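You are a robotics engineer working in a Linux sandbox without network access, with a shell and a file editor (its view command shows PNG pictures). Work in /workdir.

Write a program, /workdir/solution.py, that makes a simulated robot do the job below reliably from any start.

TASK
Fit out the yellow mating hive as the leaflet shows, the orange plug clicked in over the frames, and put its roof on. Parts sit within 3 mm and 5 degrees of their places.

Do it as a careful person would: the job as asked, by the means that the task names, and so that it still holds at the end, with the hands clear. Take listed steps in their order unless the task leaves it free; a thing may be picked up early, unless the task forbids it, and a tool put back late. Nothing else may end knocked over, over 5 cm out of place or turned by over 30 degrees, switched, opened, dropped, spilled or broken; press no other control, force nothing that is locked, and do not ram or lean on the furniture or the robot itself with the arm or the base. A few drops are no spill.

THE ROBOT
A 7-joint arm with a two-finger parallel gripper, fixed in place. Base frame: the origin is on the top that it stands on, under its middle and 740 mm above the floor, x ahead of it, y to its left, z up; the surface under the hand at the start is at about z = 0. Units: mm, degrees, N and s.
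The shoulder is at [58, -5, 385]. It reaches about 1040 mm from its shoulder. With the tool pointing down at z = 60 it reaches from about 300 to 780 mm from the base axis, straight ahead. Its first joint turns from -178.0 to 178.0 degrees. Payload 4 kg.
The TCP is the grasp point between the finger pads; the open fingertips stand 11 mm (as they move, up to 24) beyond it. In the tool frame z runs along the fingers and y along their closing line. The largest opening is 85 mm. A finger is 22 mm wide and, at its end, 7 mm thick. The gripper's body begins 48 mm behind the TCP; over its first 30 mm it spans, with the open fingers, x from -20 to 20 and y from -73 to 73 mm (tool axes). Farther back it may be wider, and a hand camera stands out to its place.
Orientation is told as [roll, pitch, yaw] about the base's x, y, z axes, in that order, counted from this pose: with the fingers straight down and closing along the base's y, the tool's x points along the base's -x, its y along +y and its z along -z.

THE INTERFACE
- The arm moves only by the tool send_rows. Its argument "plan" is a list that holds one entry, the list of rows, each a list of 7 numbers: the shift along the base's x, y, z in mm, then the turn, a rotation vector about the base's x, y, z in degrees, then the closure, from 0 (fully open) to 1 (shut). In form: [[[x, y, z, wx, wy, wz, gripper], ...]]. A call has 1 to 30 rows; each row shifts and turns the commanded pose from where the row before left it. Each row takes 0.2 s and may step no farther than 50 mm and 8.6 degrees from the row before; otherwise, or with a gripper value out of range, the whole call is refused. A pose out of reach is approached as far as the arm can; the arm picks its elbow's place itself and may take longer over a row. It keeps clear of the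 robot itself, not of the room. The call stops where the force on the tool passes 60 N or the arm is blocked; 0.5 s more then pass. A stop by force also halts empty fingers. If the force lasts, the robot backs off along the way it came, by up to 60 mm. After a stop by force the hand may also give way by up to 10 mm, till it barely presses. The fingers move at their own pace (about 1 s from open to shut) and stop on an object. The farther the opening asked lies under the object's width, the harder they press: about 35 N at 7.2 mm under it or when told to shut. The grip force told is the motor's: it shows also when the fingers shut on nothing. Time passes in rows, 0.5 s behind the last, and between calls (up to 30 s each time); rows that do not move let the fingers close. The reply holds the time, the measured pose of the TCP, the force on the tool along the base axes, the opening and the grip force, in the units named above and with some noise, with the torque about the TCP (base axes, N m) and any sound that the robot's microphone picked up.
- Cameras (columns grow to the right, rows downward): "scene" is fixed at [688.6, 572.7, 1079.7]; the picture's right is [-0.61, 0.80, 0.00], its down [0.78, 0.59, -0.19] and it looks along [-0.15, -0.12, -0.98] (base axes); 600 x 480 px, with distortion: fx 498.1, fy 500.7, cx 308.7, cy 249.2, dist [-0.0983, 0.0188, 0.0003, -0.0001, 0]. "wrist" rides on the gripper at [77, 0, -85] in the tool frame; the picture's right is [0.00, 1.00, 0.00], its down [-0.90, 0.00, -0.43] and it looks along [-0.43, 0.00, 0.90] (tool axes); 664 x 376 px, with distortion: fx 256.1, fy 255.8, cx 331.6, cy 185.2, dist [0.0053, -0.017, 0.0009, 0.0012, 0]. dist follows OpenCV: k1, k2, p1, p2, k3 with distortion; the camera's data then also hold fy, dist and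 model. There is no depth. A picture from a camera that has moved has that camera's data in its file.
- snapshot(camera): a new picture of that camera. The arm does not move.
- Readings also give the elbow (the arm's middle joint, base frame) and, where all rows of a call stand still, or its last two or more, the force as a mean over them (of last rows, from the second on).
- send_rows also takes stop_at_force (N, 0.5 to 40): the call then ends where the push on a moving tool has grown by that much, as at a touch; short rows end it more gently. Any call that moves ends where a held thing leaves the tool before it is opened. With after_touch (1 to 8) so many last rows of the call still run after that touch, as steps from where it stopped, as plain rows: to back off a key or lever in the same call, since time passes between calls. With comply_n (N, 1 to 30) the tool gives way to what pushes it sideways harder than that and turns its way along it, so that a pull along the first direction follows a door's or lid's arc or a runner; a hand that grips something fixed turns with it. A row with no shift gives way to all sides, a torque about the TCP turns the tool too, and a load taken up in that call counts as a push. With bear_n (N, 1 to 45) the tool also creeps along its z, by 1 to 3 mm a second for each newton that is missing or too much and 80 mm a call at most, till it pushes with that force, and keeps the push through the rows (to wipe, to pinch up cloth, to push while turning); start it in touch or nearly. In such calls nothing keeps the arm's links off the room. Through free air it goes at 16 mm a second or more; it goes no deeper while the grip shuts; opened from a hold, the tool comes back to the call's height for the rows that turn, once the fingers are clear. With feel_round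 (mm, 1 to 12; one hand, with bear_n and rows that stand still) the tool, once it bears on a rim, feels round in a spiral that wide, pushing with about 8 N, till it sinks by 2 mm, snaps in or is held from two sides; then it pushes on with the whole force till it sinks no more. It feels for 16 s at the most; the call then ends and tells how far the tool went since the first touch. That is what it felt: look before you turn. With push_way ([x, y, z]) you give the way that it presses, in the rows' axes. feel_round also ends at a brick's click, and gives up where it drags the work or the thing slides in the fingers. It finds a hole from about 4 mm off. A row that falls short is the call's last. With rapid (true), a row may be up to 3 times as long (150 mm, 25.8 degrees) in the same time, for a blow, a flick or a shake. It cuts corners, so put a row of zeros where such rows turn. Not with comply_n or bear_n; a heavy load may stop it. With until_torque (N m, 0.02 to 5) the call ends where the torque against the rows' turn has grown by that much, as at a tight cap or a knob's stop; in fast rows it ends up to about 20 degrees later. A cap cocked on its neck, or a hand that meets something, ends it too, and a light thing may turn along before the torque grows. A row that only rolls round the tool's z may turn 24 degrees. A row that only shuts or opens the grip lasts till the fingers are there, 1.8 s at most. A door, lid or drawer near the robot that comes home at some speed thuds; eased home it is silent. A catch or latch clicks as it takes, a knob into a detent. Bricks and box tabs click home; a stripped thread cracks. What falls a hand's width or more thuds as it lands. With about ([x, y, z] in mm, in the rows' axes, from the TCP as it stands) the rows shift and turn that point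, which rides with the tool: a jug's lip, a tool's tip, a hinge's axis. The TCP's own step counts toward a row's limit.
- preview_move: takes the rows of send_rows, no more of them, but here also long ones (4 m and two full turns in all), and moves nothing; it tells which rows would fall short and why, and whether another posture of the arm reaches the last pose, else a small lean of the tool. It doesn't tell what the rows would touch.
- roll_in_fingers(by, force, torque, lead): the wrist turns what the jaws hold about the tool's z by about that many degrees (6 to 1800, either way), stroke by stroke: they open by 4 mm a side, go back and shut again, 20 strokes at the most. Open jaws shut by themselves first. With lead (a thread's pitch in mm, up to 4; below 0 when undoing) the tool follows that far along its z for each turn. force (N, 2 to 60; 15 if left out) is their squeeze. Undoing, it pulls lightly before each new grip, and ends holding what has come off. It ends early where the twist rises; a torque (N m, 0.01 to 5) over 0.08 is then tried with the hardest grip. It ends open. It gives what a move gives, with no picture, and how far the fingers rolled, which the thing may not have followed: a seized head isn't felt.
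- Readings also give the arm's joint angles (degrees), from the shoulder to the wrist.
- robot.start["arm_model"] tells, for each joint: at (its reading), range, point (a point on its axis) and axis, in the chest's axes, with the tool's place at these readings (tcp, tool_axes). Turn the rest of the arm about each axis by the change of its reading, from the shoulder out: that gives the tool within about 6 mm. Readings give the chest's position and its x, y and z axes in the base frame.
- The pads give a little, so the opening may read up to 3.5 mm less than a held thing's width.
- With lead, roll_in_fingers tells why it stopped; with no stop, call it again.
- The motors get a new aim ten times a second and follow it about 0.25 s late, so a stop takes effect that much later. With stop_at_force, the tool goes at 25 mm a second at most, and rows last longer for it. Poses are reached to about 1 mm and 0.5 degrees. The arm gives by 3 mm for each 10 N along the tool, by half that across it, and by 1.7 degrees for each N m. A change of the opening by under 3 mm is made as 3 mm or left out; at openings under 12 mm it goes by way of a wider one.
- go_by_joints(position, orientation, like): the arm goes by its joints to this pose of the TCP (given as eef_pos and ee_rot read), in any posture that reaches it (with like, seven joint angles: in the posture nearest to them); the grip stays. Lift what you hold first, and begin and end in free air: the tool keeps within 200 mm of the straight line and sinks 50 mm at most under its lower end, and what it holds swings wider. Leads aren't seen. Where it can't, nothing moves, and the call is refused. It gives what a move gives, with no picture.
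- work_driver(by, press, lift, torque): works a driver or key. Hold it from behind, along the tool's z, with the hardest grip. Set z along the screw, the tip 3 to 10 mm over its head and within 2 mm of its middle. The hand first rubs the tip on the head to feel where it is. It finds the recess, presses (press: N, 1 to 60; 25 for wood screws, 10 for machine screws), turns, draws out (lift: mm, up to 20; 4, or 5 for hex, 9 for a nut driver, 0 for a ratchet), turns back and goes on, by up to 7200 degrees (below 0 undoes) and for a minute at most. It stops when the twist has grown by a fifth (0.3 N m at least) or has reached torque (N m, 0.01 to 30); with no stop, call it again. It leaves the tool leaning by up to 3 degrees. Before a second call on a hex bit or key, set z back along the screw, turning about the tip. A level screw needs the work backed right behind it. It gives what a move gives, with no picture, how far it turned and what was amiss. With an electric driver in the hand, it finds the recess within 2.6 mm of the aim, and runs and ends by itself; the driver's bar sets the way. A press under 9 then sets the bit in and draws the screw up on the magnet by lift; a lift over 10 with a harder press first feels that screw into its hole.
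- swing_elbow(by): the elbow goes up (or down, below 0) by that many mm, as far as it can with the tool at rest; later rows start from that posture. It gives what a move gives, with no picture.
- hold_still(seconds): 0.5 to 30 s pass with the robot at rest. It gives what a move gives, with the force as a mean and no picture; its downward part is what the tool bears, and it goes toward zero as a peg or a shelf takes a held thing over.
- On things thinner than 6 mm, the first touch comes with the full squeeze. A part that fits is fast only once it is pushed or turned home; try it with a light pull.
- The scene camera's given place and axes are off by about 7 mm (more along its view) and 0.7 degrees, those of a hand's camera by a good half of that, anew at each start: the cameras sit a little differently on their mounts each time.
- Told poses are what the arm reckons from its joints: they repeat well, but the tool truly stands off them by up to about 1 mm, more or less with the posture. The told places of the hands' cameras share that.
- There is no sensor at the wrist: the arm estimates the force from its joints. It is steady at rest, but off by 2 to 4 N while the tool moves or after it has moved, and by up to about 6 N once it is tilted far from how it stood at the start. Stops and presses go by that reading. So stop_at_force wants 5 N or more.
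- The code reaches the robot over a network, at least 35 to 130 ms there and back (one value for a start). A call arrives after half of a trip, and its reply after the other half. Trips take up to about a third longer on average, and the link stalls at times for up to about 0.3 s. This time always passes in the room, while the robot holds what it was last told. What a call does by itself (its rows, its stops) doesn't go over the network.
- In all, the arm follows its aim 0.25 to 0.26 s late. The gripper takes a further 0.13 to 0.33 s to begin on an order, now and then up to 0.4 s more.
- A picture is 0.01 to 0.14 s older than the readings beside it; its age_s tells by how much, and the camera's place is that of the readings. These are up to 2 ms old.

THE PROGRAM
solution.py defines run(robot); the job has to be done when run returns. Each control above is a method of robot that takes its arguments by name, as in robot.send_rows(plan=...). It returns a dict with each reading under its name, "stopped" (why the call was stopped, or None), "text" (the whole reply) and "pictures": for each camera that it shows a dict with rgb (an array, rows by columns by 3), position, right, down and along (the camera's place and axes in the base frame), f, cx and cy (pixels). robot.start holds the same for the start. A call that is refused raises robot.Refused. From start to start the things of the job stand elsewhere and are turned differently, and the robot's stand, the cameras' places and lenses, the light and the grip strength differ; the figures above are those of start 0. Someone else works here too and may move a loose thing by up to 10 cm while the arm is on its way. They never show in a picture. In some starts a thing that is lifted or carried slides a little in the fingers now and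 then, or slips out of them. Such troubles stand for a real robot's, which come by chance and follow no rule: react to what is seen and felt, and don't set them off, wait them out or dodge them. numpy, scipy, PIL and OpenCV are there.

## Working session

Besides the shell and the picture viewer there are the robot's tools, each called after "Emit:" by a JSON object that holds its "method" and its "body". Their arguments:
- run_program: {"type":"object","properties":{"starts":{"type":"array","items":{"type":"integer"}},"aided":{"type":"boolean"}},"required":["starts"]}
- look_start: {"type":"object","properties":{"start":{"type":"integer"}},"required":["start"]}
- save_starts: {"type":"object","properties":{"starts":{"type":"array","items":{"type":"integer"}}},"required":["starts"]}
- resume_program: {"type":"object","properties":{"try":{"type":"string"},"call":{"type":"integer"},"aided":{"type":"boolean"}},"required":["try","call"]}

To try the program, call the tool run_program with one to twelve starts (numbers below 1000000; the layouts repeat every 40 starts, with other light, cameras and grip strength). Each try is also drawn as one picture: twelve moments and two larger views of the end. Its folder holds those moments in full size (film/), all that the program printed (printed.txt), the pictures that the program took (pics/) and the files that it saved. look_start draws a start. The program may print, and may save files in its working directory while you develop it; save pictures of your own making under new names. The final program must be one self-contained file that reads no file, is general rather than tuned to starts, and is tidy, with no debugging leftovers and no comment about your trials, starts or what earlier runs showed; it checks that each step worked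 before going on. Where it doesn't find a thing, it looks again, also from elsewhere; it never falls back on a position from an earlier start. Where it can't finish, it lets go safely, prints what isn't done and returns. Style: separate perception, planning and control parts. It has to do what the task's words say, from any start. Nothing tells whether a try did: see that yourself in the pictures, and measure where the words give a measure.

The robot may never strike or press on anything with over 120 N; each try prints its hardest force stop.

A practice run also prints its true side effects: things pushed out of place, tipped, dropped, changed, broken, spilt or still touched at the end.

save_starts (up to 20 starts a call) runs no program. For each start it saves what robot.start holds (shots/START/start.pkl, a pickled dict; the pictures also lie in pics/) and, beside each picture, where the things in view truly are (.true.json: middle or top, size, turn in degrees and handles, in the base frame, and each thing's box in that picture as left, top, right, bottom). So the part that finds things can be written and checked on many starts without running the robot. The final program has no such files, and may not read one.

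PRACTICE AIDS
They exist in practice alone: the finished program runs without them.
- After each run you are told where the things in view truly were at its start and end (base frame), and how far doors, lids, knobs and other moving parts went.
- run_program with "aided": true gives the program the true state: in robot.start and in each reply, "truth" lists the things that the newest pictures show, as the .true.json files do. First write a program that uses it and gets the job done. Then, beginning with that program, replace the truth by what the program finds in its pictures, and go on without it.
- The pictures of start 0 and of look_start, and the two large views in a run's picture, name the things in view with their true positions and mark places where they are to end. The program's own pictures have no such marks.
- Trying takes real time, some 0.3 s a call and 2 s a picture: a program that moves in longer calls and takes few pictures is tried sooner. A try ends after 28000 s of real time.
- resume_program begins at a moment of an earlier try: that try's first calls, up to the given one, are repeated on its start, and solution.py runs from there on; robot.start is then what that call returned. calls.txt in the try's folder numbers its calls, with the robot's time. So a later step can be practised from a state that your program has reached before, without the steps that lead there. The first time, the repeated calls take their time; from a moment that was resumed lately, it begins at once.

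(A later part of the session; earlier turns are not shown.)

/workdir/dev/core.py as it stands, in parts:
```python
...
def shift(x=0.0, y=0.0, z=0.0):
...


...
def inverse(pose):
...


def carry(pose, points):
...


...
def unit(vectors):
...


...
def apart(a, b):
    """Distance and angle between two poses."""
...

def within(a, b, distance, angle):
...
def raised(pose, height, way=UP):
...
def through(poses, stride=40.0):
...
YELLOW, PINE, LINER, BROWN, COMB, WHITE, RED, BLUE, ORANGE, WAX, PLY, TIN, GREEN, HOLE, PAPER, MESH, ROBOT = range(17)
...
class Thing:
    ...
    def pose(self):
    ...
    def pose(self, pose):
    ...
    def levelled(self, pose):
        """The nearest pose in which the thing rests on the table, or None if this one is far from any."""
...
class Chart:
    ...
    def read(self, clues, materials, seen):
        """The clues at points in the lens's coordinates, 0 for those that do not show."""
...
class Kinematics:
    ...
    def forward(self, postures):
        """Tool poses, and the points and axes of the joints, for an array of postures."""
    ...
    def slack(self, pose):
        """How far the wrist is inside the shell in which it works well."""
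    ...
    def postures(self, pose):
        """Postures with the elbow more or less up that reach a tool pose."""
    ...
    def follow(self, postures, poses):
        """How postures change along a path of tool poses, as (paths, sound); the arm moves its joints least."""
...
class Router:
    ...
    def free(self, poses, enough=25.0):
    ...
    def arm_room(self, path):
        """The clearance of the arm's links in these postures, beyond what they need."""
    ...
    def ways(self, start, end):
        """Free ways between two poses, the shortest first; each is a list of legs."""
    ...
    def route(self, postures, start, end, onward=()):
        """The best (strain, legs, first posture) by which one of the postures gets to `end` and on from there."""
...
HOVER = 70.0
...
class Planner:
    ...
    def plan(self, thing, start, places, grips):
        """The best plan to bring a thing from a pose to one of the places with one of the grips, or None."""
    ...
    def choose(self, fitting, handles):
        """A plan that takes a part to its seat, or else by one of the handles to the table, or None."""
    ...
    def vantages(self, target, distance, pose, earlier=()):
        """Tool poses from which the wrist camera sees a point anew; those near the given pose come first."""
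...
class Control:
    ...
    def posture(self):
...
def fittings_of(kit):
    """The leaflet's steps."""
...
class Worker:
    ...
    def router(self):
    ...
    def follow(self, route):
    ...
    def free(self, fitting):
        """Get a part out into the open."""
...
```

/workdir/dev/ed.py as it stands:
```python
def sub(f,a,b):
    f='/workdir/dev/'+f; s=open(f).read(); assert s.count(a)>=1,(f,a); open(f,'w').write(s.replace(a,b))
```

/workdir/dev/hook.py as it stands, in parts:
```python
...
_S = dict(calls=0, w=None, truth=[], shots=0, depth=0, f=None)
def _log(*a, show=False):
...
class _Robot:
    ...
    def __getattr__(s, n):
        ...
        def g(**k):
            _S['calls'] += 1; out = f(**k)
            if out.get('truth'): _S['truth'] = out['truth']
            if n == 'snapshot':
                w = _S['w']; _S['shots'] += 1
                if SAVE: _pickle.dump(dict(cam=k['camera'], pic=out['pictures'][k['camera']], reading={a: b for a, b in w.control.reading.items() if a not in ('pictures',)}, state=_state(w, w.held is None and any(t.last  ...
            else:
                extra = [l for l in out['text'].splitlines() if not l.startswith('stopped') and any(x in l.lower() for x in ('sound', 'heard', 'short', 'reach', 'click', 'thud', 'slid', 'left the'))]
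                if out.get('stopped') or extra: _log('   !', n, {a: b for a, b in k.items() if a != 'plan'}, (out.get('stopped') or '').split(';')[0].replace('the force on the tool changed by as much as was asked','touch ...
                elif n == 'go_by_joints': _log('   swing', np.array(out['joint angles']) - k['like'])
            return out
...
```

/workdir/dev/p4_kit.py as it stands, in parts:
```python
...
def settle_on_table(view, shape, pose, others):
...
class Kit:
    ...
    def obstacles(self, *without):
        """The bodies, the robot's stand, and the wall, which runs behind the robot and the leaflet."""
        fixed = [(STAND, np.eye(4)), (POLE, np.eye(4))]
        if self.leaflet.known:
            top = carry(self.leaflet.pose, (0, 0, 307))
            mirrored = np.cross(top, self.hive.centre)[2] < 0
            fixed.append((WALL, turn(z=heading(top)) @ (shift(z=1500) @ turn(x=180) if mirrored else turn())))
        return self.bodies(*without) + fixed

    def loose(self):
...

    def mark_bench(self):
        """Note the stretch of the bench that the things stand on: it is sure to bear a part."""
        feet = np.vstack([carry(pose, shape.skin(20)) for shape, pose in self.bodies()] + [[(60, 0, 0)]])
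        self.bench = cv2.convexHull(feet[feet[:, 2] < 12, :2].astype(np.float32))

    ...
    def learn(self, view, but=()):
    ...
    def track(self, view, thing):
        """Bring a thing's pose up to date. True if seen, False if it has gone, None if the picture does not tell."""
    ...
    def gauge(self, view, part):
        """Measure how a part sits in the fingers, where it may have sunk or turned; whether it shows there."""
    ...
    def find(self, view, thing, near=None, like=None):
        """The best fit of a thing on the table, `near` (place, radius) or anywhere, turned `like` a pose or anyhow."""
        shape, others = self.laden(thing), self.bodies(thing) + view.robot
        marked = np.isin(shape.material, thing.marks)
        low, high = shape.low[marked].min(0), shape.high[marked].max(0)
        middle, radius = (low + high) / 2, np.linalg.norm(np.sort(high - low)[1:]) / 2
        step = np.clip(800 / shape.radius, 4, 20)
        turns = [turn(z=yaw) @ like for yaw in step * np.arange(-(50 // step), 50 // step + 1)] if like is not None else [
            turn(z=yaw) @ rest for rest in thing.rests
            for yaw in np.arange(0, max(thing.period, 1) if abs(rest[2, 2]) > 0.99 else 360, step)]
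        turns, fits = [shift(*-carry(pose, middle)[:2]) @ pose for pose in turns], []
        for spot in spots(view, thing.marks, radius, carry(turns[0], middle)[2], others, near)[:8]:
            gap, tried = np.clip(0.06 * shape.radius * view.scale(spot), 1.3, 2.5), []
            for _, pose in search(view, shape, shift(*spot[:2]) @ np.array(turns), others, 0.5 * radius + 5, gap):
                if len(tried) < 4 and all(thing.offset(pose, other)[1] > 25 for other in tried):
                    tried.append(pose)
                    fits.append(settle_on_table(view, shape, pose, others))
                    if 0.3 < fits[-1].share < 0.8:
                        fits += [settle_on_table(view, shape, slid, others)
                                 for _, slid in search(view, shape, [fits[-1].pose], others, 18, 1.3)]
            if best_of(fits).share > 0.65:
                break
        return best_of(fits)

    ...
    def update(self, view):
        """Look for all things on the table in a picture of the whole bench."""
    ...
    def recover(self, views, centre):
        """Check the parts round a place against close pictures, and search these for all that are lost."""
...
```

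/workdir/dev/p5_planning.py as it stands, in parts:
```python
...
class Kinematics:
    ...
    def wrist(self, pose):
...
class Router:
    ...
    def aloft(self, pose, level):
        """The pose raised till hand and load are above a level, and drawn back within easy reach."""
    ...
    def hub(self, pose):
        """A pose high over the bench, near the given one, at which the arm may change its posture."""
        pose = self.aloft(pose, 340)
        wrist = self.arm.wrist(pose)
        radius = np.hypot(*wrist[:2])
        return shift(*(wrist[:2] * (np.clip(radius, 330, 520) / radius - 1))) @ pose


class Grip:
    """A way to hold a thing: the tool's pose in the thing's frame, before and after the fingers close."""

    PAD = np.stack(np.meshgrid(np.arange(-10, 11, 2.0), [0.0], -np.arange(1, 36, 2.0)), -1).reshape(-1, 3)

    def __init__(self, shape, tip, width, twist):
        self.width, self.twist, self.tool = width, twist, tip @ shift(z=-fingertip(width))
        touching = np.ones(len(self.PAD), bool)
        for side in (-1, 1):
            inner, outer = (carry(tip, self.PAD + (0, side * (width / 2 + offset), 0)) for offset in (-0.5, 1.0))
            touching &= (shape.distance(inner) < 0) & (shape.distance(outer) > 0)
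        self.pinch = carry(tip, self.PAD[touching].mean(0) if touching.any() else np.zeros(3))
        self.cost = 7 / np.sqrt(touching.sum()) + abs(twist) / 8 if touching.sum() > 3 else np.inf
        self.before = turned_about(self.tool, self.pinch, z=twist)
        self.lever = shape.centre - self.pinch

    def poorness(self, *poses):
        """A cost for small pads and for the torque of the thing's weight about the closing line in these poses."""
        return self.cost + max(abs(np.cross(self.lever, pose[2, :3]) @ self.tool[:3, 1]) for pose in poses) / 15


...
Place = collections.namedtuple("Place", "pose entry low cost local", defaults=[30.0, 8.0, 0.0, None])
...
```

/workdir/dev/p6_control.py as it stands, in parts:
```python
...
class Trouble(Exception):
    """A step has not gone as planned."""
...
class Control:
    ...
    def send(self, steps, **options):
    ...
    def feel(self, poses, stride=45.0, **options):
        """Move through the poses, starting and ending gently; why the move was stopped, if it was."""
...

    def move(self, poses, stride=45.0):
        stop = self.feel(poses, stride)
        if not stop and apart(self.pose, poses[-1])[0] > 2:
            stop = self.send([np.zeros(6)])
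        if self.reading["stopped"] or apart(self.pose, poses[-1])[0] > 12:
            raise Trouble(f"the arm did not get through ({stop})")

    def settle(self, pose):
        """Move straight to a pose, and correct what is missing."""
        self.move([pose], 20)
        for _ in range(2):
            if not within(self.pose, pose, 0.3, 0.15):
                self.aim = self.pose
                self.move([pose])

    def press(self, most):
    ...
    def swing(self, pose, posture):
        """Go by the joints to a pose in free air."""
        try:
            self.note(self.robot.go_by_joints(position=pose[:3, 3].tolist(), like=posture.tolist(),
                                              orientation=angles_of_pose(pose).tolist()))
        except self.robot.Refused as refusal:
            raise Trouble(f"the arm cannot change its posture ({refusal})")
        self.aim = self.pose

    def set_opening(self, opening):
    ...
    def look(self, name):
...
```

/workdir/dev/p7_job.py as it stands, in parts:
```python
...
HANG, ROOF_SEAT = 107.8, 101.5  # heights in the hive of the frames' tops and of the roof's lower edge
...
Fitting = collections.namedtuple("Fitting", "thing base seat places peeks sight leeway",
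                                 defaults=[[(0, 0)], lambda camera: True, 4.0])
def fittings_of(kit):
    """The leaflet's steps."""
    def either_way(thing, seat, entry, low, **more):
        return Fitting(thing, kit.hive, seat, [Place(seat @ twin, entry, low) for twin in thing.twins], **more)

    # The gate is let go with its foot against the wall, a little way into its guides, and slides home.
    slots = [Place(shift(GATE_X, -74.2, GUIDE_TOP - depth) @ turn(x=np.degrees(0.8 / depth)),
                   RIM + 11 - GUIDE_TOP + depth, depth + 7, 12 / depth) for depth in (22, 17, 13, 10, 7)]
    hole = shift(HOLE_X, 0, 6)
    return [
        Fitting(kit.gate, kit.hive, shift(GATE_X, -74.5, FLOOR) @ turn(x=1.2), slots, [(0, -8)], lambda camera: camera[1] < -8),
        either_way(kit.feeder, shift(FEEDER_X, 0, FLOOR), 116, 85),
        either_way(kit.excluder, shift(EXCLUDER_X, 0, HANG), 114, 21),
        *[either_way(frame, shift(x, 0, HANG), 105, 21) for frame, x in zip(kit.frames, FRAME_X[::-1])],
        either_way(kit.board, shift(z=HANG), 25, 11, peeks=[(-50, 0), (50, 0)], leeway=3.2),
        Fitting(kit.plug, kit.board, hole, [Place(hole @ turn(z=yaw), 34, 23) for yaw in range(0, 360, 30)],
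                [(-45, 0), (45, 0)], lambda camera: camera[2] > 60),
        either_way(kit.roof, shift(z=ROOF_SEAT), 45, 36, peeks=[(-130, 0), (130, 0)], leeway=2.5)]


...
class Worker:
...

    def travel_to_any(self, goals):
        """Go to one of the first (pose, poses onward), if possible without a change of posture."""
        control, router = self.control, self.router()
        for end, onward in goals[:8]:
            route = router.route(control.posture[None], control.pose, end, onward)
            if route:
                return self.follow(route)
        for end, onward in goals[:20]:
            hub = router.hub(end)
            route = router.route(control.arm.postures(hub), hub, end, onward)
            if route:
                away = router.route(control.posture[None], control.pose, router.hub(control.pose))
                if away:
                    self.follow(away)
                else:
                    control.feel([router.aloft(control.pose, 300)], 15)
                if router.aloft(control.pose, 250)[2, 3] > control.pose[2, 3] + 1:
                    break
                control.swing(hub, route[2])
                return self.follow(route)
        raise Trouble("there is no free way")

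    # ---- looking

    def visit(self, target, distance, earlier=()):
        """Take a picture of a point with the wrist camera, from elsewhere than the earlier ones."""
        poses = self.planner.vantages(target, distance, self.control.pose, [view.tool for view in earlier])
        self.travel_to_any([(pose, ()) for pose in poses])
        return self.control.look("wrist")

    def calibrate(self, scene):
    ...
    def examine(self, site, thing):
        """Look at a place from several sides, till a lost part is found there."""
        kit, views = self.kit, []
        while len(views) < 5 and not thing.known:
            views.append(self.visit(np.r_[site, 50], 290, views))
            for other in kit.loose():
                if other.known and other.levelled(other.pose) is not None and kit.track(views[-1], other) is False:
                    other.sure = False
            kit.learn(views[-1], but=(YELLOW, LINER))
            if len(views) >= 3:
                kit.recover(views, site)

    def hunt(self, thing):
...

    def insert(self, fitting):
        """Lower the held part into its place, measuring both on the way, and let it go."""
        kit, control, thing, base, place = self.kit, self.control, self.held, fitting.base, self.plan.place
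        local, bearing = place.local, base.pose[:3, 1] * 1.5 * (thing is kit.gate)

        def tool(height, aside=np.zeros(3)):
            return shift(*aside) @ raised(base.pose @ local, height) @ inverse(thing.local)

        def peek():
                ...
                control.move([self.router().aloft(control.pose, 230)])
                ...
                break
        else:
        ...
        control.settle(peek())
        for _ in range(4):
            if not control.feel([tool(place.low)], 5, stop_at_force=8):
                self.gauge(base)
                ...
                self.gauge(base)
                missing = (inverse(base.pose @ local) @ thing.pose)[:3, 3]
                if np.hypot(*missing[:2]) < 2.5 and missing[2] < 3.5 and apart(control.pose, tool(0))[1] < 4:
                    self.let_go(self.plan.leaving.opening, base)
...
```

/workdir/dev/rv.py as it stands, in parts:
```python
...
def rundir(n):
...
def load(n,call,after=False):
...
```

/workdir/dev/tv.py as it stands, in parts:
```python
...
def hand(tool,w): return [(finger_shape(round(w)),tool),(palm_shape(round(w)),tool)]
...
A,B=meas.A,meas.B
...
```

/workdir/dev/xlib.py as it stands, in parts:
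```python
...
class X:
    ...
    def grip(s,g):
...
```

```bash
cd /workdir/dev; export OMP_NUM_THREADS=1; cat > t36.py <<'E'
from rv import *
def dev(arm,a,b):
    q=a+(b-a)*np.linspace(0,1,30)[:,None]; T=arm.forward(q)[0][:,:3,3]; A,B=T[0],T[-1]
    s=np.clip((T-A)@(B-A)/((B-A)@(B-A)+1e-9),0,1); return round(np.linalg.norm(T-A-s[:,None]*(B-A),axis=1).max()), round(min(A[2],B[2])-T[:,2].min())
w,v=load('20.12',20); k=w.kit; c=w.control; arm=c.arm
print(c.posture, c.pose[:3,3])
t=k.gate; poses=w.planner.vantages(t.centre,170+t.shape.radius,c.pose,[]); r=w.router()
for end in poses[:6]:
    hub=r.hub(end); route=r.route(arm.postures(hub),hub,end)
    print(hub[:3,3].round(0), route and (route[2].round(0), dev(arm,c.posture,route[2])))
w,v=load('20.38',511); 
E
python t36.py 2>&1 | grep -v Trace | head; grep -h -B1 -A0 swing ../runs/0{16,17,18,19,20}*/log.txt | grep -c swing; grep -h "cannot change" ../runs/*/log.txt | wc -l;  grep -l "cannot change" ../runs/*/log.txt
```

```text
  File "/workdir/dev/t36.py", line 5, in <module>
    w,v=load('20.12',20); k=w.kit; c=w.control; arm=c.arm
        ~~~~^^^^^^^^^^^^
  File "/workdir/dev/rv.py", line 9, in load
    d=rundir(n); r=pickle.load(open(f'{d}/v{int(call):03d}.pkl','rb')); s=r['state']
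                               ~~~~^^^^^^^^^^^^^^^^^^^^^^^^^^^^^^^^^^
FileNotFoundError: [Errno 2] No such file or directory: '/workdir/runs/020_start12/v020.pkl'
9
24
../runs/014_start2/log.txt
../runs/020_start12/log.txt
../runs/020_start38/log.txt
```

```bash
cd /workdir/dev; export OMP_NUM_THREADS=1; python - <<'E'
from ed import sub
sub('hook.py',"            _S['calls'] += 1; out = f(**k)\n","""            try: out = f(**k)
            except s.Refused as e: _log('   REFUSED', n, e, {a: np.round(b).tolist() for a, b in k.items() if a != 'plan'}, _S['w'].control.posture, _S['w'].control.pose[:3, 3]); raise
            _S['calls'] += 1
""")
E
ls ../runs/020_start12/v0[12]*; sed -i "s/load('20.12',20)/load('20.12',21)/; s/^w,v=load('20.38',511); //" t36.py; python t36.py; grep -n "cannot change" ../runs/014_start2/log.txt | head -3
```

```text
../runs/020_start12/v012.pkl
../runs/020_start12/v014.pkl
../runs/020_start12/v016.pkl
../runs/020_start12/v021.pkl
../runs/020_start12/v025.pkl
../runs/020_start12/v029.pkl
[ 64.4  34.6  40.9  75.6 -22.3  78.   36. ] [448.4 344.8 350.8]
[-23. 409. 351.] (array([101.,  18.,   0.,  96.,  -0.,  67., -41.]), (63, 7))
[-25. 375. 354.] (array([ 62.,  15., -61., 110.,  31.,  59., -77.]), (53, 37))
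[-40. 394. 354.] (array([ 81.,  19., -44., 102.,  31.,  66., -97.]), (53, 32))
[-29. 416. 351.] (array([102.,  19.,   0.,  94.,  -0.,  67., -62.]), (64, 8))
[-16. 405. 351.] (array([100.,  17.,   0.,  96.,  -0.,  66., -20.]), (61, 7))
[-22. 395. 354.] (array([ 57.,  15., -60., 110.,  28.,  53., -50.]), (54, 38))
106:[168  240s] TROUBLE the arm cannot change its posture (it found no way there; nothing moved)
109:[175  248s] TROUBLE the arm cannot change its posture (it found no way there; nothing moved)
112:[182  255s] TROUBLE the arm cannot change its posture (it found no way there; nothing moved)
```

```bash
cd /workdir/dev; export OMP_NUM_THREADS=1; ls ../runs/020_start38/v{49,50,51,59,60}*.pkl ../runs/020_start38/s_[0-9]*; sed -n 500,512p ../runs/020_start38/calls.txt; cat > t37.py <<'E'
from rv import *
def dev(arm,a,b):
    q=a+(b-a)*np.linspace(0,1,30)[:,None]; T=arm.forward(q)[0][:,:3,3]; A,B=T[0],T[-1]
    s=np.clip((T-A)@(B-A)/((B-A)@(B-A)+1e-9),0,1); return round(np.linalg.norm(T-A-s[:,None]*(B-A),axis=1).max()), round(min(A[2],B[2])-T[:,2].min())
w,v=load('20.38',490,True); k=w.kit; c=w.control; arm=c.arm
f=fittings_of(k)[-1]; plan=w.planner.choose(f,f.thing.handles); print(plan.cost,len(plan.onward))
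cs=sorted(int(x[-7:-4]) for x in glob.glob(rundir('20.38')+'/v*.pkl')); print([x for x in cs if 485<x<520])
w,v=load('20.38',[x for x in cs if x<502][-1],False); k=w.kit; c=w.control; print(c.posture,c.pose[:3,3])
pick=plan.start@plan.grip.tool
q=arm.follow(c.posture[None],through([c.pose,pick,raised(pick,HOVER)]))[0][0,-1]; print(q)
k.hand.pose=raised(pick,HOVER); k.roof.carrier,k.roof.local=k.hand,inverse(plan.grip.tool); w.held=k.roof; c.reading['gripper_width']=18
r=w.router(); put=plan.place.pose@plan.grip.tool
across=unit(put[:3,1]*(1,1,0))
for s in (-130,0,130):
    end=shift(*s*across)@raised(put,45); print(s,arm.slack(end),r.free([end]), bool(r.route(q[None],k.hand.pose,end,[raised(put,36),put])))
    for legs in itertools.islice(r.ways(k.hand.pose,end),3):
        ps=sum(legs,[])+through([end,raised(put,36),put]); paths,sound=arm.follow(q[None],ps); print('   ',len(ps),paths.shape[1],sound,paths[0,-1].round(0),round(r.arm_room(paths[0])))
    hub=r.hub(end); route=r.route(arm.postures(hub),hub,end,[raised(put,36),put]); away=r.route(q[None],k.hand.pose,r.hub(k.hand.pose))
    q2=arm.follow(q[None],sum(away[1],[]))[0][0,-1]
    print(hub[:3,3].round(0), q2.round(0), route and (route[2].round(0), dev(arm,q2,route[2]), r.arm_room(route[2][None])))
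E
python t37.py
```

```text
../runs/020_start38/s_520.pkl
../runs/020_start38/s_604.pkl
../runs/020_start38/v490.pkl
../runs/020_start38/v494.pkl
../runs/020_start38/v512.pkl
../runs/020_start38/v594.pkl
../runs/020_start38/v597.pkl
../runs/020_start38/v600.pkl
../runs/020_start38/v606.pkl
500 702.0 s send_rows
501 702.8 s send_rows
502 704.4 s send_rows
503 707.0 s send_rows
504 709.5 s send_rows
505 713.3 s send_rows
506 714.1 s send_rows
507 715.0 s send_rows
508 719.0 s send_rows
509 721.8 s send_rows
510 722.6 s send_rows
511 722.7 s snapshot
512 723.7 s send_rows
4.1632260248241195 23
[486, 490, 494, 512]
[ 53.3  83.1  22.5  25.8  26.6  46.  -73.4] [765.1 529.2 138.4]
[ 53.25  83.37  22.57  25.24  26.52  46.44 -73.55]
-130 210.42865126174934 17.13453592398179 False
    27 28 [ True] [  3.  90. -83.  57.  37.  68.  78.] -68
    31 32 [ True] [  3.  87. -77.  57.  30.  66.  82.] -64
    35 36 [ True] [  4.  84. -69.  57.  21.  64.  86.] -57
[379. 391. 410.] [ 66.  35.  28.  81.  35.  37. -72.] (array([ 23.,  30.,   0.,  86., -49.,  81., 118.]), (138, 115), 8.0)
0 82.6616124686526 25.0 True
    24 25 [ True] [  4.  84. -70.  57.  22.  64.  86.] 8
    28 29 [ True] [  5.  81. -64.  57.  15.  63.  90.] 8
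    32 33 [ True] [  6.  78. -56.  57.   5.  63.  95.] 8
[394. 420. 410.] [ 66.  35.  28.  81.  35.  37. -72.] (array([ 25.,  34.,   0.,  80., 130., -81., -66.]), (184, 0), 8.0)
130 -45.84943478293269 17.816568957206428 False
    28 23 [False] [ 27.  87. -52.   1.   2.  97.  93.] 8
    31 25 [False] [ 32.  88. -46. -14.  -3. 108.  90.] 8
    44 17 [False] [  45.   74.   28.   18.   19.  114. -112.] 8
[388. 432. 410.] [ 66.  35.  28.  81.  35.  37. -72.] Nonels: cannot access '../runs/020_start38/v50*.pkl': No such file or directory
```

```bash
cd /workdir/dev; cat > e6.py <<'E'

def experiment(w):
    c=w.control; c.closure=1.0
    print(c.posture, c.pose[:3,3], c.arm.slack(c.pose), c.reading['force'], c.reading['elbow'])
    for rows in ([4,8,10,10,10,10,10,8,4],[0],[0]):
        r=c.robot.send_rows(plan=[[[0,0,z,0,0,0,1.0] for z in rows]]); print(r['text'][:700] if rows[0] else (r['eef_pos'],r['joint angles'],r['force']))
E
python mk.py state=../runs/020_start8/s_roof.pkl exp=e6.py
```

```text
resume at call 416
```

Emit:
{"method": "resume_program", "body": {"try": "020_start8", "call": 433}}

```text
start 8: the program ran to its end; ended at 616 s after 3 calls; force stops 0; side effects: pw roof is still touched; picture: runs/021_start8/film.png
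truly, at the start (base frame, mm): yellow mating hive middle [558.0, 419.0, 57.0], turned -7.0 degrees; little comb frame middle [345.0, 491.0, 51.0], turned 177.0 degrees; little comb frame middle [305.0, 493.0, 51.0], turned 177.0 degrees; little comb frame middle [265.0, 496.0, 51.0], turned 177.0 degrees; little comb frame middle [225.0, 498.0, 51.0], turned 177.0 degrees; white queen excluder middle [187.0, 500.0, 55.0], turned 177.0 degrees; red entrance gate middle [132.0, 252.0, 3.0], turned 70.0 degrees; blue bee feeder middle [299.0, 351.0, 45.0], turned 82.0 degrees; plywood crown board middle [907.0, 199.0, 12.0], turned -97.0 degrees; tin hive roof middle [843.0, 484.0, 31.0], turned 177.0 degrees; orange cell plug middle [421.0, 254.0, 14.0], turned 127.0 degrees; hive leaflet middle [468.0, 36.0, 133.0], turned -163.0 degrees; wooden plug rest middle [280.0, 245.0, 12.0], turned 180.0 degrees; slotted frame holder middle [249.0, 497.0, 15.0], turned 177.0 degrees
truly, at the end (base frame, mm): yellow mating hive middle [559.0, 419.0, 57.0], turned -7.0 degrees; red entrance gate middle [500.0, 356.0, 52.0], turned -7.0 degrees; plywood crown board middle [560.0, 434.0, 120.0], turned -7.0 degrees; tin hive roof middle [836.0, 476.0, 74.0], turned -171.0 degrees; orange cell plug middle [492.0, 442.0, 113.0], turned -97.0 degrees
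[ 42.5  87.2  15.7  28.3  30.4  26.9 -61.4] [839.  481.8  72.3] 14.346651646006876 [-0.9, 1.8, 3.6] [372.9, 279.8, 404.0]
time: 612.4
eef_pos: [830.6, 473.8, 107.9]
ee_rot: [2.3, 47.7, -169.3]
force: [0.6, 2.4, -1.6]
wrist_torque: [-0.34, 0.27, -0.04]
gripper_width: 18.0
gripper_force: 35.8
joint angles: [42.5, 81.4, 13.5, 33.7, 29.4, 28.6, -57.0]
elbow: [371.0, 277.1, 446.1]
joints allow a turn about the tool's z of: [140.0, -240.0]
chest position: [0.1, 0.1, 384.8]
chest axes: [[1.0, 0.0, -0.0001], [0.0, 1.0, -0.0001], [0.0001, 0.0001, 1.0]]
stops so far: 1
stopped in row 9: the arm was blocked; the commanded pose is now the measured one
([831.6, 475.7, 112.3], [42.6, 81.1, 13.7, 33.7, 29.4, 28.4, -57.2], [0.8, 2.5, -2.6])
([832.7, 475.7, 115.1], [42.4, 81.1, 13.3, 33.3, 29.3, 28.9, -56.7], [0.1, 2.3, -2.8])
[419  609s] END cpu 1 shots 0
```

```bash
cd /workdir/dev; cat > e6.py <<'E'

def experiment(w):
    c=w.control; c.closure=1.0
    for rows in ([3]*5,[0],[0],[3]*5,[0],[6]*5,[0],[0],[10]*5,[0],[0],[-10]*5,[0],[0]):
        r=c.robot.send_rows(plan=[[[0,0,z,0,0,0,1.0] for z in rows]]); print(sum(rows),r['eef_pos'],r['ee_rot'][1],r['joint angles'][1:4],r['force'][2],r['stopped'])
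E
python mk.py state=../runs/020_start8/s_roof.pkl exp=e6.py
```

```text
resume at call 416
```

Emit:
{"method": "resume_program", "body": {"try": "020_start8", "call": 433}}

```text
start 8: the program ran to its end; ended at 626 s after 14 calls; force stops 0; side effects: pw roof is still touched; picture: runs/022_start8/film.png
truly, at the start (base frame, mm): yellow mating hive middle [558.0, 419.0, 57.0], turned -7.0 degrees; little comb frame middle [345.0, 491.0, 51.0], turned 177.0 degrees; little comb frame middle [305.0, 493.0, 51.0], turned 177.0 degrees; little comb frame middle [265.0, 496.0, 51.0], turned 177.0 degrees; little comb frame middle [225.0, 498.0, 51.0], turned 177.0 degrees; white queen excluder middle [187.0, 500.0, 55.0], turned 177.0 degrees; red entrance gate middle [132.0, 252.0, 3.0], turned 70.0 degrees; blue bee feeder middle [299.0, 351.0, 45.0], turned 82.0 degrees; plywood crown board middle [907.0, 199.0, 12.0], turned -97.0 degrees; tin hive roof middle [843.0, 484.0, 31.0], turned 177.0 degrees; orange cell plug middle [421.0, 254.0, 14.0], turned 127.0 degrees; hive leaflet middle [468.0, 36.0, 133.0], turned -163.0 degrees; wooden plug rest middle [280.0, 245.0, 12.0], turned 180.0 degrees; slotted frame holder middle [249.0, 497.0, 15.0], turned 177.0 degrees
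truly, at the end (base frame, mm): yellow mating hive middle [559.0, 419.0, 57.0], turned -7.0 degrees; red entrance gate middle [500.0, 356.0, 52.0], turned -7.0 degrees; plywood crown board middle [560.0, 434.0, 120.0], turned -7.0 degrees; tin hive roof middle [834.0, 474.0, 54.0], turned -171.0 degrees; orange cell plug middle [492.0, 442.0, 113.0], turned -97.0 degrees
15 [836.4, 480.4, 76.4] 49.2 [86.1, 15.1, 29.6] -3.1 None
0 [836.7, 480.7, 77.4] 49.2 [86.0, 15.1, 29.6] -2.9 None
0 [836.1, 480.1, 77.4] 49.2 [85.8, 15.2, 30.1] -1.9 None
15 [833.1, 476.9, 79.5] 48.5 [85.0, 14.8, 31.2] -2.4 None
0 [834.1, 478.0, 83.8] 48.7 [84.7, 14.8, 31.2] -3.8 None
30 [829.7, 474.8, 94.6] 47.6 [82.8, 13.9, 33.0] -2.3 stopped in row 5: the arm was blocked; the commanded pose is now the measured one
0 [830.1, 474.5, 94.2] 47.8 [82.8, 14.2, 33.2] -2.5 None
0 [830.2, 474.3, 95.0] 47.8 [82.7, 14.2, 33.3] -1.5 None
50 [831.2, 476.2, 151.1] 48.0 [77.4, 12.2, 35.0] -0.2 None
0 [830.5, 474.8, 145.4] 47.8 [77.7, 12.5, 35.2] -2.1 None
0 [830.4, 474.9, 144.9] 47.8 [77.7, 12.5, 35.3] -1.3 None
-50 [831.0, 474.7, 96.5] 47.8 [82.7, 14.3, 32.9] -1.4 None
0 [830.7, 474.6, 95.9] 47.8 [82.7, 14.4, 33.0] -1.5 None
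0 [830.7, 474.6, 95.9] 47.8 [82.7, 14.4, 33.0] -1.6 None
[430  609s] END cpu 1 shots 0
```

```bash
cd /workdir/runs/022_start8; ls . film pics 2>/dev/null | head -40; python -c "
from PIL import Image
im=Image.open('film.png'); print(im.size)"
```

```text
.:
calls.txt
film
film.png
log.txt
printed.txt
s_end.pkl
solution.py

film:
00_607s.png
01_607s.png
02_607s.png
03_607s.png
04_607s.png
05_607s.png
06_626s.png
07_626s.png
08_626s.png
09_626s.png
10_626s.png
11_626s.png
(1280, 1000)
```

View /workdir/runs/022_start8/film.png

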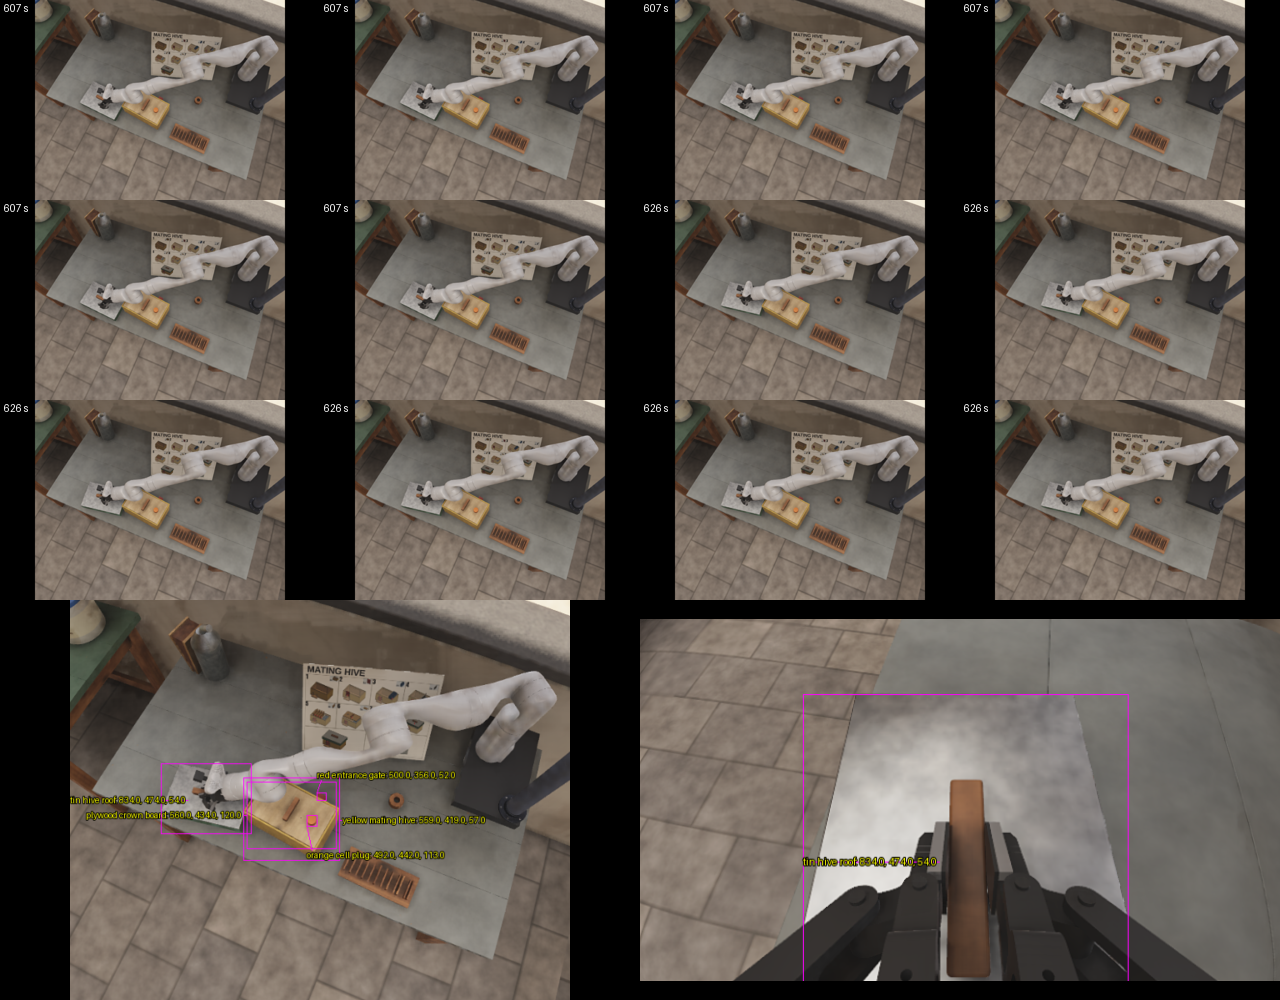

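```bash
cd /workdir/dev; grep -l "choose\|\.plan(" t*.py; cat tv.py | cut -c1-200 | head -50; cat par.sh
```

```text
t10.py
t29.py
t37.py
import pickle,json,time,sys,glob
from core import *
import meas
np.set_printoptions(precision=2,suppress=True,linewidth=170)
def hand(tool,w): return [(finger_shape(round(w)),tool),(palm_shape(round(w)),tool)]
def xview(run,name,cam,camname='wrist'):
    p=meas.load(run,name,camname); r=pickle.load(open(f'/workdir/runs/{run}/x_{name}.pkl','rb')); w=r.get('gripper_width',85)
    v=View(p,cam,hand(p['tool'],w)[:1],p['tool'] if camname=='wrist' else None); v.rgb=p['rgb']; v.name=p['name']; v.p=p; v.w=w
    return v
GATE_LYING=shift(z=2.9)@turn(x=75.56)
def true_things(th):
    out=[]
    for t in th:
        n=t['name'].split()[-1]; c=t['centre']; Z=turn(z=t['yaw']); P=shift(*c)@Z
        if n=='hive': out.append((n,HIVE,P@shift(0,15,-57)))
        if n=='frame': out.append((n,FRAME,P@shift(z=43)))
        if n=='excluder': out+= [(n,EXCLUDER,P@shift(z=47.3)),('rack',RACK,P@shift(-98,0,-c[2]))]
        if n=='gate': out.append((n,GATE,shift(c[0],c[1],3.5)@Z@turn(x=75.56)@shift(0,9.5,-40)))
        if n=='feeder': out.append((n,FEEDER,P@shift(z=-45)))
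        if n=='board': out.append((n,BOARD,P@shift(z=-c[2])))
        if n=='roof': out.append((n,ROOF,P@shift(z=-31)))
        if n=='plug': out.append((n,PLUG,P@turn(y=90)@shift(z=1.5)))
        if n=='rest': out.append((n,REST,P@shift(z=-12)))
        if n=='leaflet': out.append((n,LEAFLET,P@shift(0,-103,-133)@LEAFLET_LEAN))
    return out
def draw(v,bodies,others=(),s=2,rgb=None):
    im=cv2.resize((v.rgb if rgb is None else rgb)[:,:,::-1],None,fx=s,fy=s,interpolation=cv2.INTER_CUBIC)
    for i,(sh,P) in enumerate(bodies):
        o=Outline(v,sh,P,[b for j,b in enumerate(bodies) if j!=i]+list(others)+v.robot,spacing=8/s)
        if not len(o.uv): continue
        d,m=o.match(v,2.)
        for uv,dd,mm in zip(o.uv,d,m):
            cv2.circle(im,tuple(int(a) for a in np.round((uv+.5)*s-.5)),1,(255,0,255) if mm<.1 else (0,255,0) if abs(dd)<.6 else (0,0,255),-1)
    return im
def wire(v,bodies,im,s,col=(0,255,255)):
    for sh,P in bodies:
        pts,_=Outline.edge_points(sh,carry(inverse(P),v.pose[:3,3]),1.0)
        for uv in v.project(carry(P,pts)):
            a,b=np.round((uv+.5)*s-.5).astype(int)
            if 0<=a<im.shape[1] and 0<=b<im.shape[0]: im[b,a]=col
    return im
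A,B=meas.A,meas.B
def shot(i,camname='scene'):
    r=pickle.load(open(f'/workdir/shots/{i}/start.pkl','rb')); p=r['pictures'][camname]; tool=pose_of_reading(r)
    cam=Camera([7,7,10,.7,.7,.7] if camname=='scene' else [3,3,3,.4,.4,.4])
    v=View(p,cam,hand(tool,85) if camname=='scene' else hand(tool,85)[:1],tool if camname=='wrist' else None); v.rgb=p['rgb']; v.r=r
    return v,true_things(json.load(open(f'/workdir/shots/{i}/pics/000_{camname}.true.json'))['things'])
def true_kit(i):
    r=pickle.load(open(f'/workdir/shots/{i}/start.pkl','rb')); K=Kinematics(r['arm_model'],np.array(r['chest position']))
    th={}
#!/bin/bash
export OMP_NUM_THREADS=1 OPENBLAS_NUM_THREADS=1; (python $1 $(seq 0 2 39) > /tmp/a.txt 2>&1 & python $1 $(seq 1 2 39) > /tmp/b.txt 2>&1; wait); sort -s -n -k1,1 /tmp/a.txt /tmp/b.txt
```

```bash
cd /workdir/dev; sed -n 48,75p tv.py | cut -c1-240; cat t10.py | cut -c1-200 | head -20
```

```text
def true_kit(i):
    r=pickle.load(open(f'/workdir/shots/{i}/start.pkl','rb')); K=Kinematics(r['arm_model'],np.array(r['chest position']))
    th={}
    for c in ('wrist','scene'):
        for n,s,P in true_things(json.load(open(f'/workdir/shots/{i}/pics/000_{c}.true.json'))['things']): th[n]=P
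    k=Kit()
    if 'leaflet' not in th:
        v,_=shot(i); k.hive.pose=th['hive']; th['leaflet']=k.find(v,k.leaflet,(k.hive.centre[:2],520)).pose
    for t in k.things[:9]:
        n=t.name.split()[-1]
        if n in th: t.pose=th[n]
    if k.plug.known:
        P=k.plug.pose; k.plug.pose=P
    return k,K,r
def places(k,t,j=0):
    H=k.hive.pose
    if t is k.gate: return [Place(H@shift(GATE_X,-74.35,GUIDE_TOP-d)@turn(x=np.degrees(.8/d)),d+12,12/d) for d in (22,17,13,10,7)]
    if t is k.plug: return [Place(H@shift(HOLE_X,0,LEDGE+5)@turn(z=a),30) for a in range(0,360,30)]
    loc,e={k.feeder:(shift(FEEDER_X,0,FLOOR),116),k.excluder:(shift(EXCLUDER_X,0,LEDGE),114),k.board:(shift(z=LEDGE),25),k.roof:(shift(z=98),45)}.get(t,(shift(FRAME_X[j],0,LEDGE),105))
    return [Place(H@loc@turn(z=a),e) for a in range(0,360,t.period)]
from tv import *
for i in map(int,sys.argv[1:]):
    k,K,r=true_kit(i); k.mark_bench(); pl=Planner(K,k); out=f'{i:2d}'; t0=time.time(); home=k.hive.pose
    for f in fittings_of(k):
        t=f.thing
        if t.known:
            t1=time.time(); p=pl.choose(f)
            if p is None:
                s=pl.shunt(f,home)
                if s: out+=f' |SHUNT {difference(s.place.pose,s.start)[[0,1,5]].round()} at {s.grip.pinch.round()} {time.time()-t1:.0f}s'; k.hive.pose=s.place.pose; p=pl.choose(f)
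            if p is None: out+=f' |{t.name} NONE {time.time()-t1:.0f}s'
            else:
                if p.place.local is None: out+=f' |{t.name[:2]} staged {p.cost:3.1f} {apart(p.start,p.place.pose)[0]:.0f}mm {apart(p.start,p.place.pose)[1]:.0f}d {time.time()-t1:.0f}s'
                elif p.grip.twist or p.taking.way[:2].any() or not p.onward or p.cost>5: out+=f' |{t.name[:2]} {p.cost:.1f}'
                out+=(f' tw{p.grip.twist}' if p.grip.twist else '')+(' slant' if p.taking.way[:2].any() else '')+('' if p.onward else ' SWING')+(' Z' if p.grip.width==80 else '')
        t.carrier=f.base; t.local=f.seat
    print(out,f'[{time.time()-t0:.0f}s]',flush=True)
```

```bash
cd /workdir/dev; python - <<'E'
from ed import sub
sub('p4_kit.py','''            top = carry(self.leaflet.pose, (0, 0, 307))
            mirrored = np.cross(top, self.hive.centre)[2] < 0
''','''            foot, top = carry(self.leaflet.pose, [(0, 0, 0), (0, 0, 307)])
            mirrored = np.cross(top, foot)[2] < 0
''')
sub('p4_kit.py','''    def mark_bench(self):''','''    def standing(self):
        """The things that are known to rest on the table."""
        return [thing for thing in self.loose() if thing.known and thing.levelled(thing.pose) is not None]

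    def mark_bench(self):''')
sub('p4_kit.py','''        turns, fits = [shift(*-carry(pose, middle)[:2]) @ pose for pose in turns], []
''','''        turns = [shift(*-carry(pose, middle)[:2]) @ pose for pose in turns]
        fits = [] if like is None else [settle_on_table(view, shape, like, others)]
''')
sub('p6_control.py','''    def move(self, poses, stride=45.0):
        stop = self.feel(poses, stride)
        if not stop and apart(self.pose, poses[-1])[0] > 2:
            stop = self.send([np.zeros(6)])
        if self.reading["stopped"] or apart(self.pose, poses[-1])[0] > 12:
            raise Trouble(f"the arm did not get through ({stop})")
''','''    def move(self, poses, stride=45.0):
        """Move through free air. If the outstretched arm stalls, it goes on from where it has got to."""
        for _ in range(4):
            path, idle = through([self.aim] + poses, 5), np.array(self.reading["force"])
            stop = self.feel(poses, stride)
            if "blocked" not in stop or self.arm.slack(self.pose) > 60 or np.linalg.norm(self.reading["force"] - idle) > 15:
                break
            done = np.argmin([apart(self.pose, pose)[0] for pose in path])
            poses = [shift(*(self.pose - path[done])[:2, 3]) @ pose for pose in path[done:]]
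        if not stop and apart(self.pose, poses[-1])[0] > 2:
            stop = self.send([np.zeros(6)])
            self.aim = self.pose
        if self.reading["stopped"] or apart(self.pose, poses[-1])[0] > 12:
            raise Trouble(f"the arm did not get through ({stop})")
''')
sub('p6_control.py','''        """Go by the joints to a pose in free air."""
''','''        """Go by the joints to a pose in free air; whether the arm has found a way."""
''')
sub('p6_control.py','''        except self.robot.Refused as refusal:
            raise Trouble(f"the arm cannot change its posture ({refusal})")
        self.aim = self.pose
''','''        except self.robot.Refused:
            return False
        self.aim = self.pose
        if self.reading["stopped"]:
            raise Trouble(f"the arm did not get through ({self.reading['stopped']})")
        return True
''')
sub('p5_planning.py','''        return shift(*(wrist[:2] * (np.clip(radius, 330, 520) / radius - 1))) @ pose
''','''        return shift(*(wrist[:2] * (np.clip(radius, 330, 520) / radius - 1))) @ pose

    def plain(self, first, last):
        """Whether turning all joints evenly from one posture to another is a short and free way."""
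        path = np.linspace(first, last, 25)
        poses = self.arm.forward(path)[0]
        points = poses[:, :3, 3]
        stray = cdist(points, np.linspace(points[0], points[-1], 25)).min(1).max()
        sinking = points[[0, -1], 2].min() - points[:, 2].min()
        return stray < 190 and sinking < 45 and self.arm_room(path[4:]) > 0 and self.free(poses) > 20

    def swings(self, posture, hubs, end, onward, plain):
        """Changes of posture, plain or not, after which the arm gets to `end`, as (hub, route from there)."""
        for hub in hubs:
            postures = [other for other in self.arm.postures(hub)
                        if self.arm_room(other[None]) > 5 and self.plain(posture, other) == plain]
            for _ in range(3):
                route = postures and self.route(np.array(postures), hub, end, onward)
                if not route:
                    break
                yield hub, route
                postures = [other for other in postures if np.abs(other - route[2]).max() > 20]
''')
s=open('p7_job.py').read(); a=s.index('    def travel_to_any'); b=s.index('    # ---- looking')
s=s[:a]+'''    def travel_to_any(self, goals):
        """Go to one of the first (pose, poses onward), if possible without a change of posture; its number."""
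        control, router = self.control, self.router()
        for number, (end, onward) in enumerate(goals[:12]):
            route = router.route(control.posture[None], control.pose, end, onward)
            if route:
                self.follow(route)
                return number
        route = router.route(control.posture[None], control.pose, router.hub(control.pose))
        if route:
            self.follow(route)
        else:
            control.feel([router.aloft(control.pose, 300)], 15)
        if router.aloft(control.pose, 250)[2, 3] < control.pose[2, 3] + 1:
            for plain, (number, (end, onward)) in itertools.product((True, False), enumerate(goals[:20])):
                for hub, route in router.swings(control.posture, (router.hub(end), control.pose), end, onward, plain):
                    if control.swing(hub, route[2]):
                        self.follow(route)
                        return number
        raise Trouble("there is no free way")

'''+s[b:]
open('p7_job.py','w').write(s)
sub('p7_job.py','''            for other in kit.loose():
                if other.known and other.levelled(other.pose) is not None and kit.track(views[-1], other) is False:
                    other.sure = False
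            kit.learn(views[-1], but=(YELLOW, LINER))
            if len(views) >= 3:
                kit.recover(views, site)
''','''            for other in kit.standing():
                kit.track(views[-1], other)
            kit.learn(views[-1], but=(YELLOW, LINER))
            if len(views) >= 3:
                kit.recover(views, site)
        for view, other in itertools.product(views, kit.standing()):
            if not other.sure:
                kit.track(view, other)
''')
s=open('p7_job.py').read(); a=s.index('    def insert'); b=s.index('        for _ in range(4):\n            if not control.feel([tool(place.low)], 5')
s=s[:a]+'''    def holding(self, fitting, height=0.0, aside=(0, 0, 0)):
        """The tool pose that has the held part over its place."""
        return shift(*aside) @ raised(fitting.base.pose @ self.plan.place.local, height) @ inverse(self.held.local)

    def approach(self, fitting):
        """Bring the held part near its place, to where one picture shows both."""
        kit, control, base, place = self.kit, self.control, fitting.base, self.plan.place
        tool, router = functools.partial(self.holding, fitting), self.router()
        asides = [a * unit(tool()[:3, 1] * (1, 1, 0)) + b * base.pose[:3, 1] for a, b in fitting.peeks]
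        asides.sort(key=lambda aside: -min(control.arm.slack(tool(place.entry, aside)),
                                           4 * router.free([tool(place.entry, aside)])))
        checked = False
        for _ in range(5):
            aim = tool()
            if not within(control.pose, tool(place.entry, asides[0]), 15, 8):
                goals = [(tool(place.entry, aside), [tool(place.low), aim]) for aside in asides + [(0, 0, 0)] * checked]
                asides.insert(0, (asides + [(0, 0, 0)])[self.travel_to_any(goals)])
            control.settle(tool(place.entry, asides[0]))
            seen = self.gauge(base)
            if not (seen or seen is None and checked):
                control.move([router.aloft(control.pose, 230)])
                kit.update(control.look("scene"))
                kit.track(self.visit(kit.hive.centre, 330), kit.hive)
                checked = kit.hive.sure
            elif within(tool(), aim, 4, 2.5):
                return control.settle(tool(place.entry, asides[0]))
        raise Trouble(f"the {base.name} is not to be seen under the {self.held.name}")

    def insert(self, fitting):
        """Lower the held part into its place, measuring both on the way, and let it go."""
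        kit, control, thing, base, place = self.kit, self.control, self.held, fitting.base, self.plan.place
        tool, bearing = functools.partial(self.holding, fitting), base.pose[:3, 1] * 1.5 * (thing is kit.gate)
        self.approach(fitting)
'''+s[b:]
s=s.replace("inverse(base.pose @ local) @ thing.pose","inverse(base.pose @ place.local) @ thing.pose").replace("tool(0))","tool())")
open('p7_job.py','w').write(s)
sub('p7_job.py','''        either_way(kit.board, shift(z=HANG), 25, 11, peeks=[(-50, 0), (50, 0)], leeway=3.2),''','''        either_way(kit.board, shift(z=HANG), 25, 11, [(-50, 0), (50, 0)], lambda camera: camera[2] > 75, 3.2),''')
sub('p7_job.py','''        either_way(kit.roof, shift(z=ROOF_SEAT), 45, 36, peeks=[(-130, 0), (130, 0)], leeway=2.5)]''','''        either_way(kit.roof, shift(z=ROOF_SEAT), 45, 36, [(-130, 0), (130, 0)], lambda camera: camera[2] > 110, 2.5)]''')
sub('p7_job.py','''    def either_way(thing, seat, entry, low, **more):
        return Fitting(thing, kit.hive, seat, [Place(seat @ twin, entry, low) for twin in thing.twins], **more)''','''    def either_way(thing, seat, entry, low, *more):
        return Fitting(thing, kit.hive, seat, [Place(seat @ twin, entry, low) for twin in thing.twins], *more)''')
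E
grep -n "tool()" p7_job.py
```

```text
328:        asides = [a * unit(tool()[:3, 1] * (1, 1, 0)) + b * base.pose[:3, 1] for a, b in fitting.peeks]
333:            aim = tool()
344:            elif within(tool(), aim, 4, 2.5):
362:                if np.hypot(*missing[:2]) < 2.5 and missing[2] < 3.5 and apart(control.pose, tool())[1] < 4:
369:            control.settle(tool(max((control.pose - tool())[2, 3], place.low)))
```

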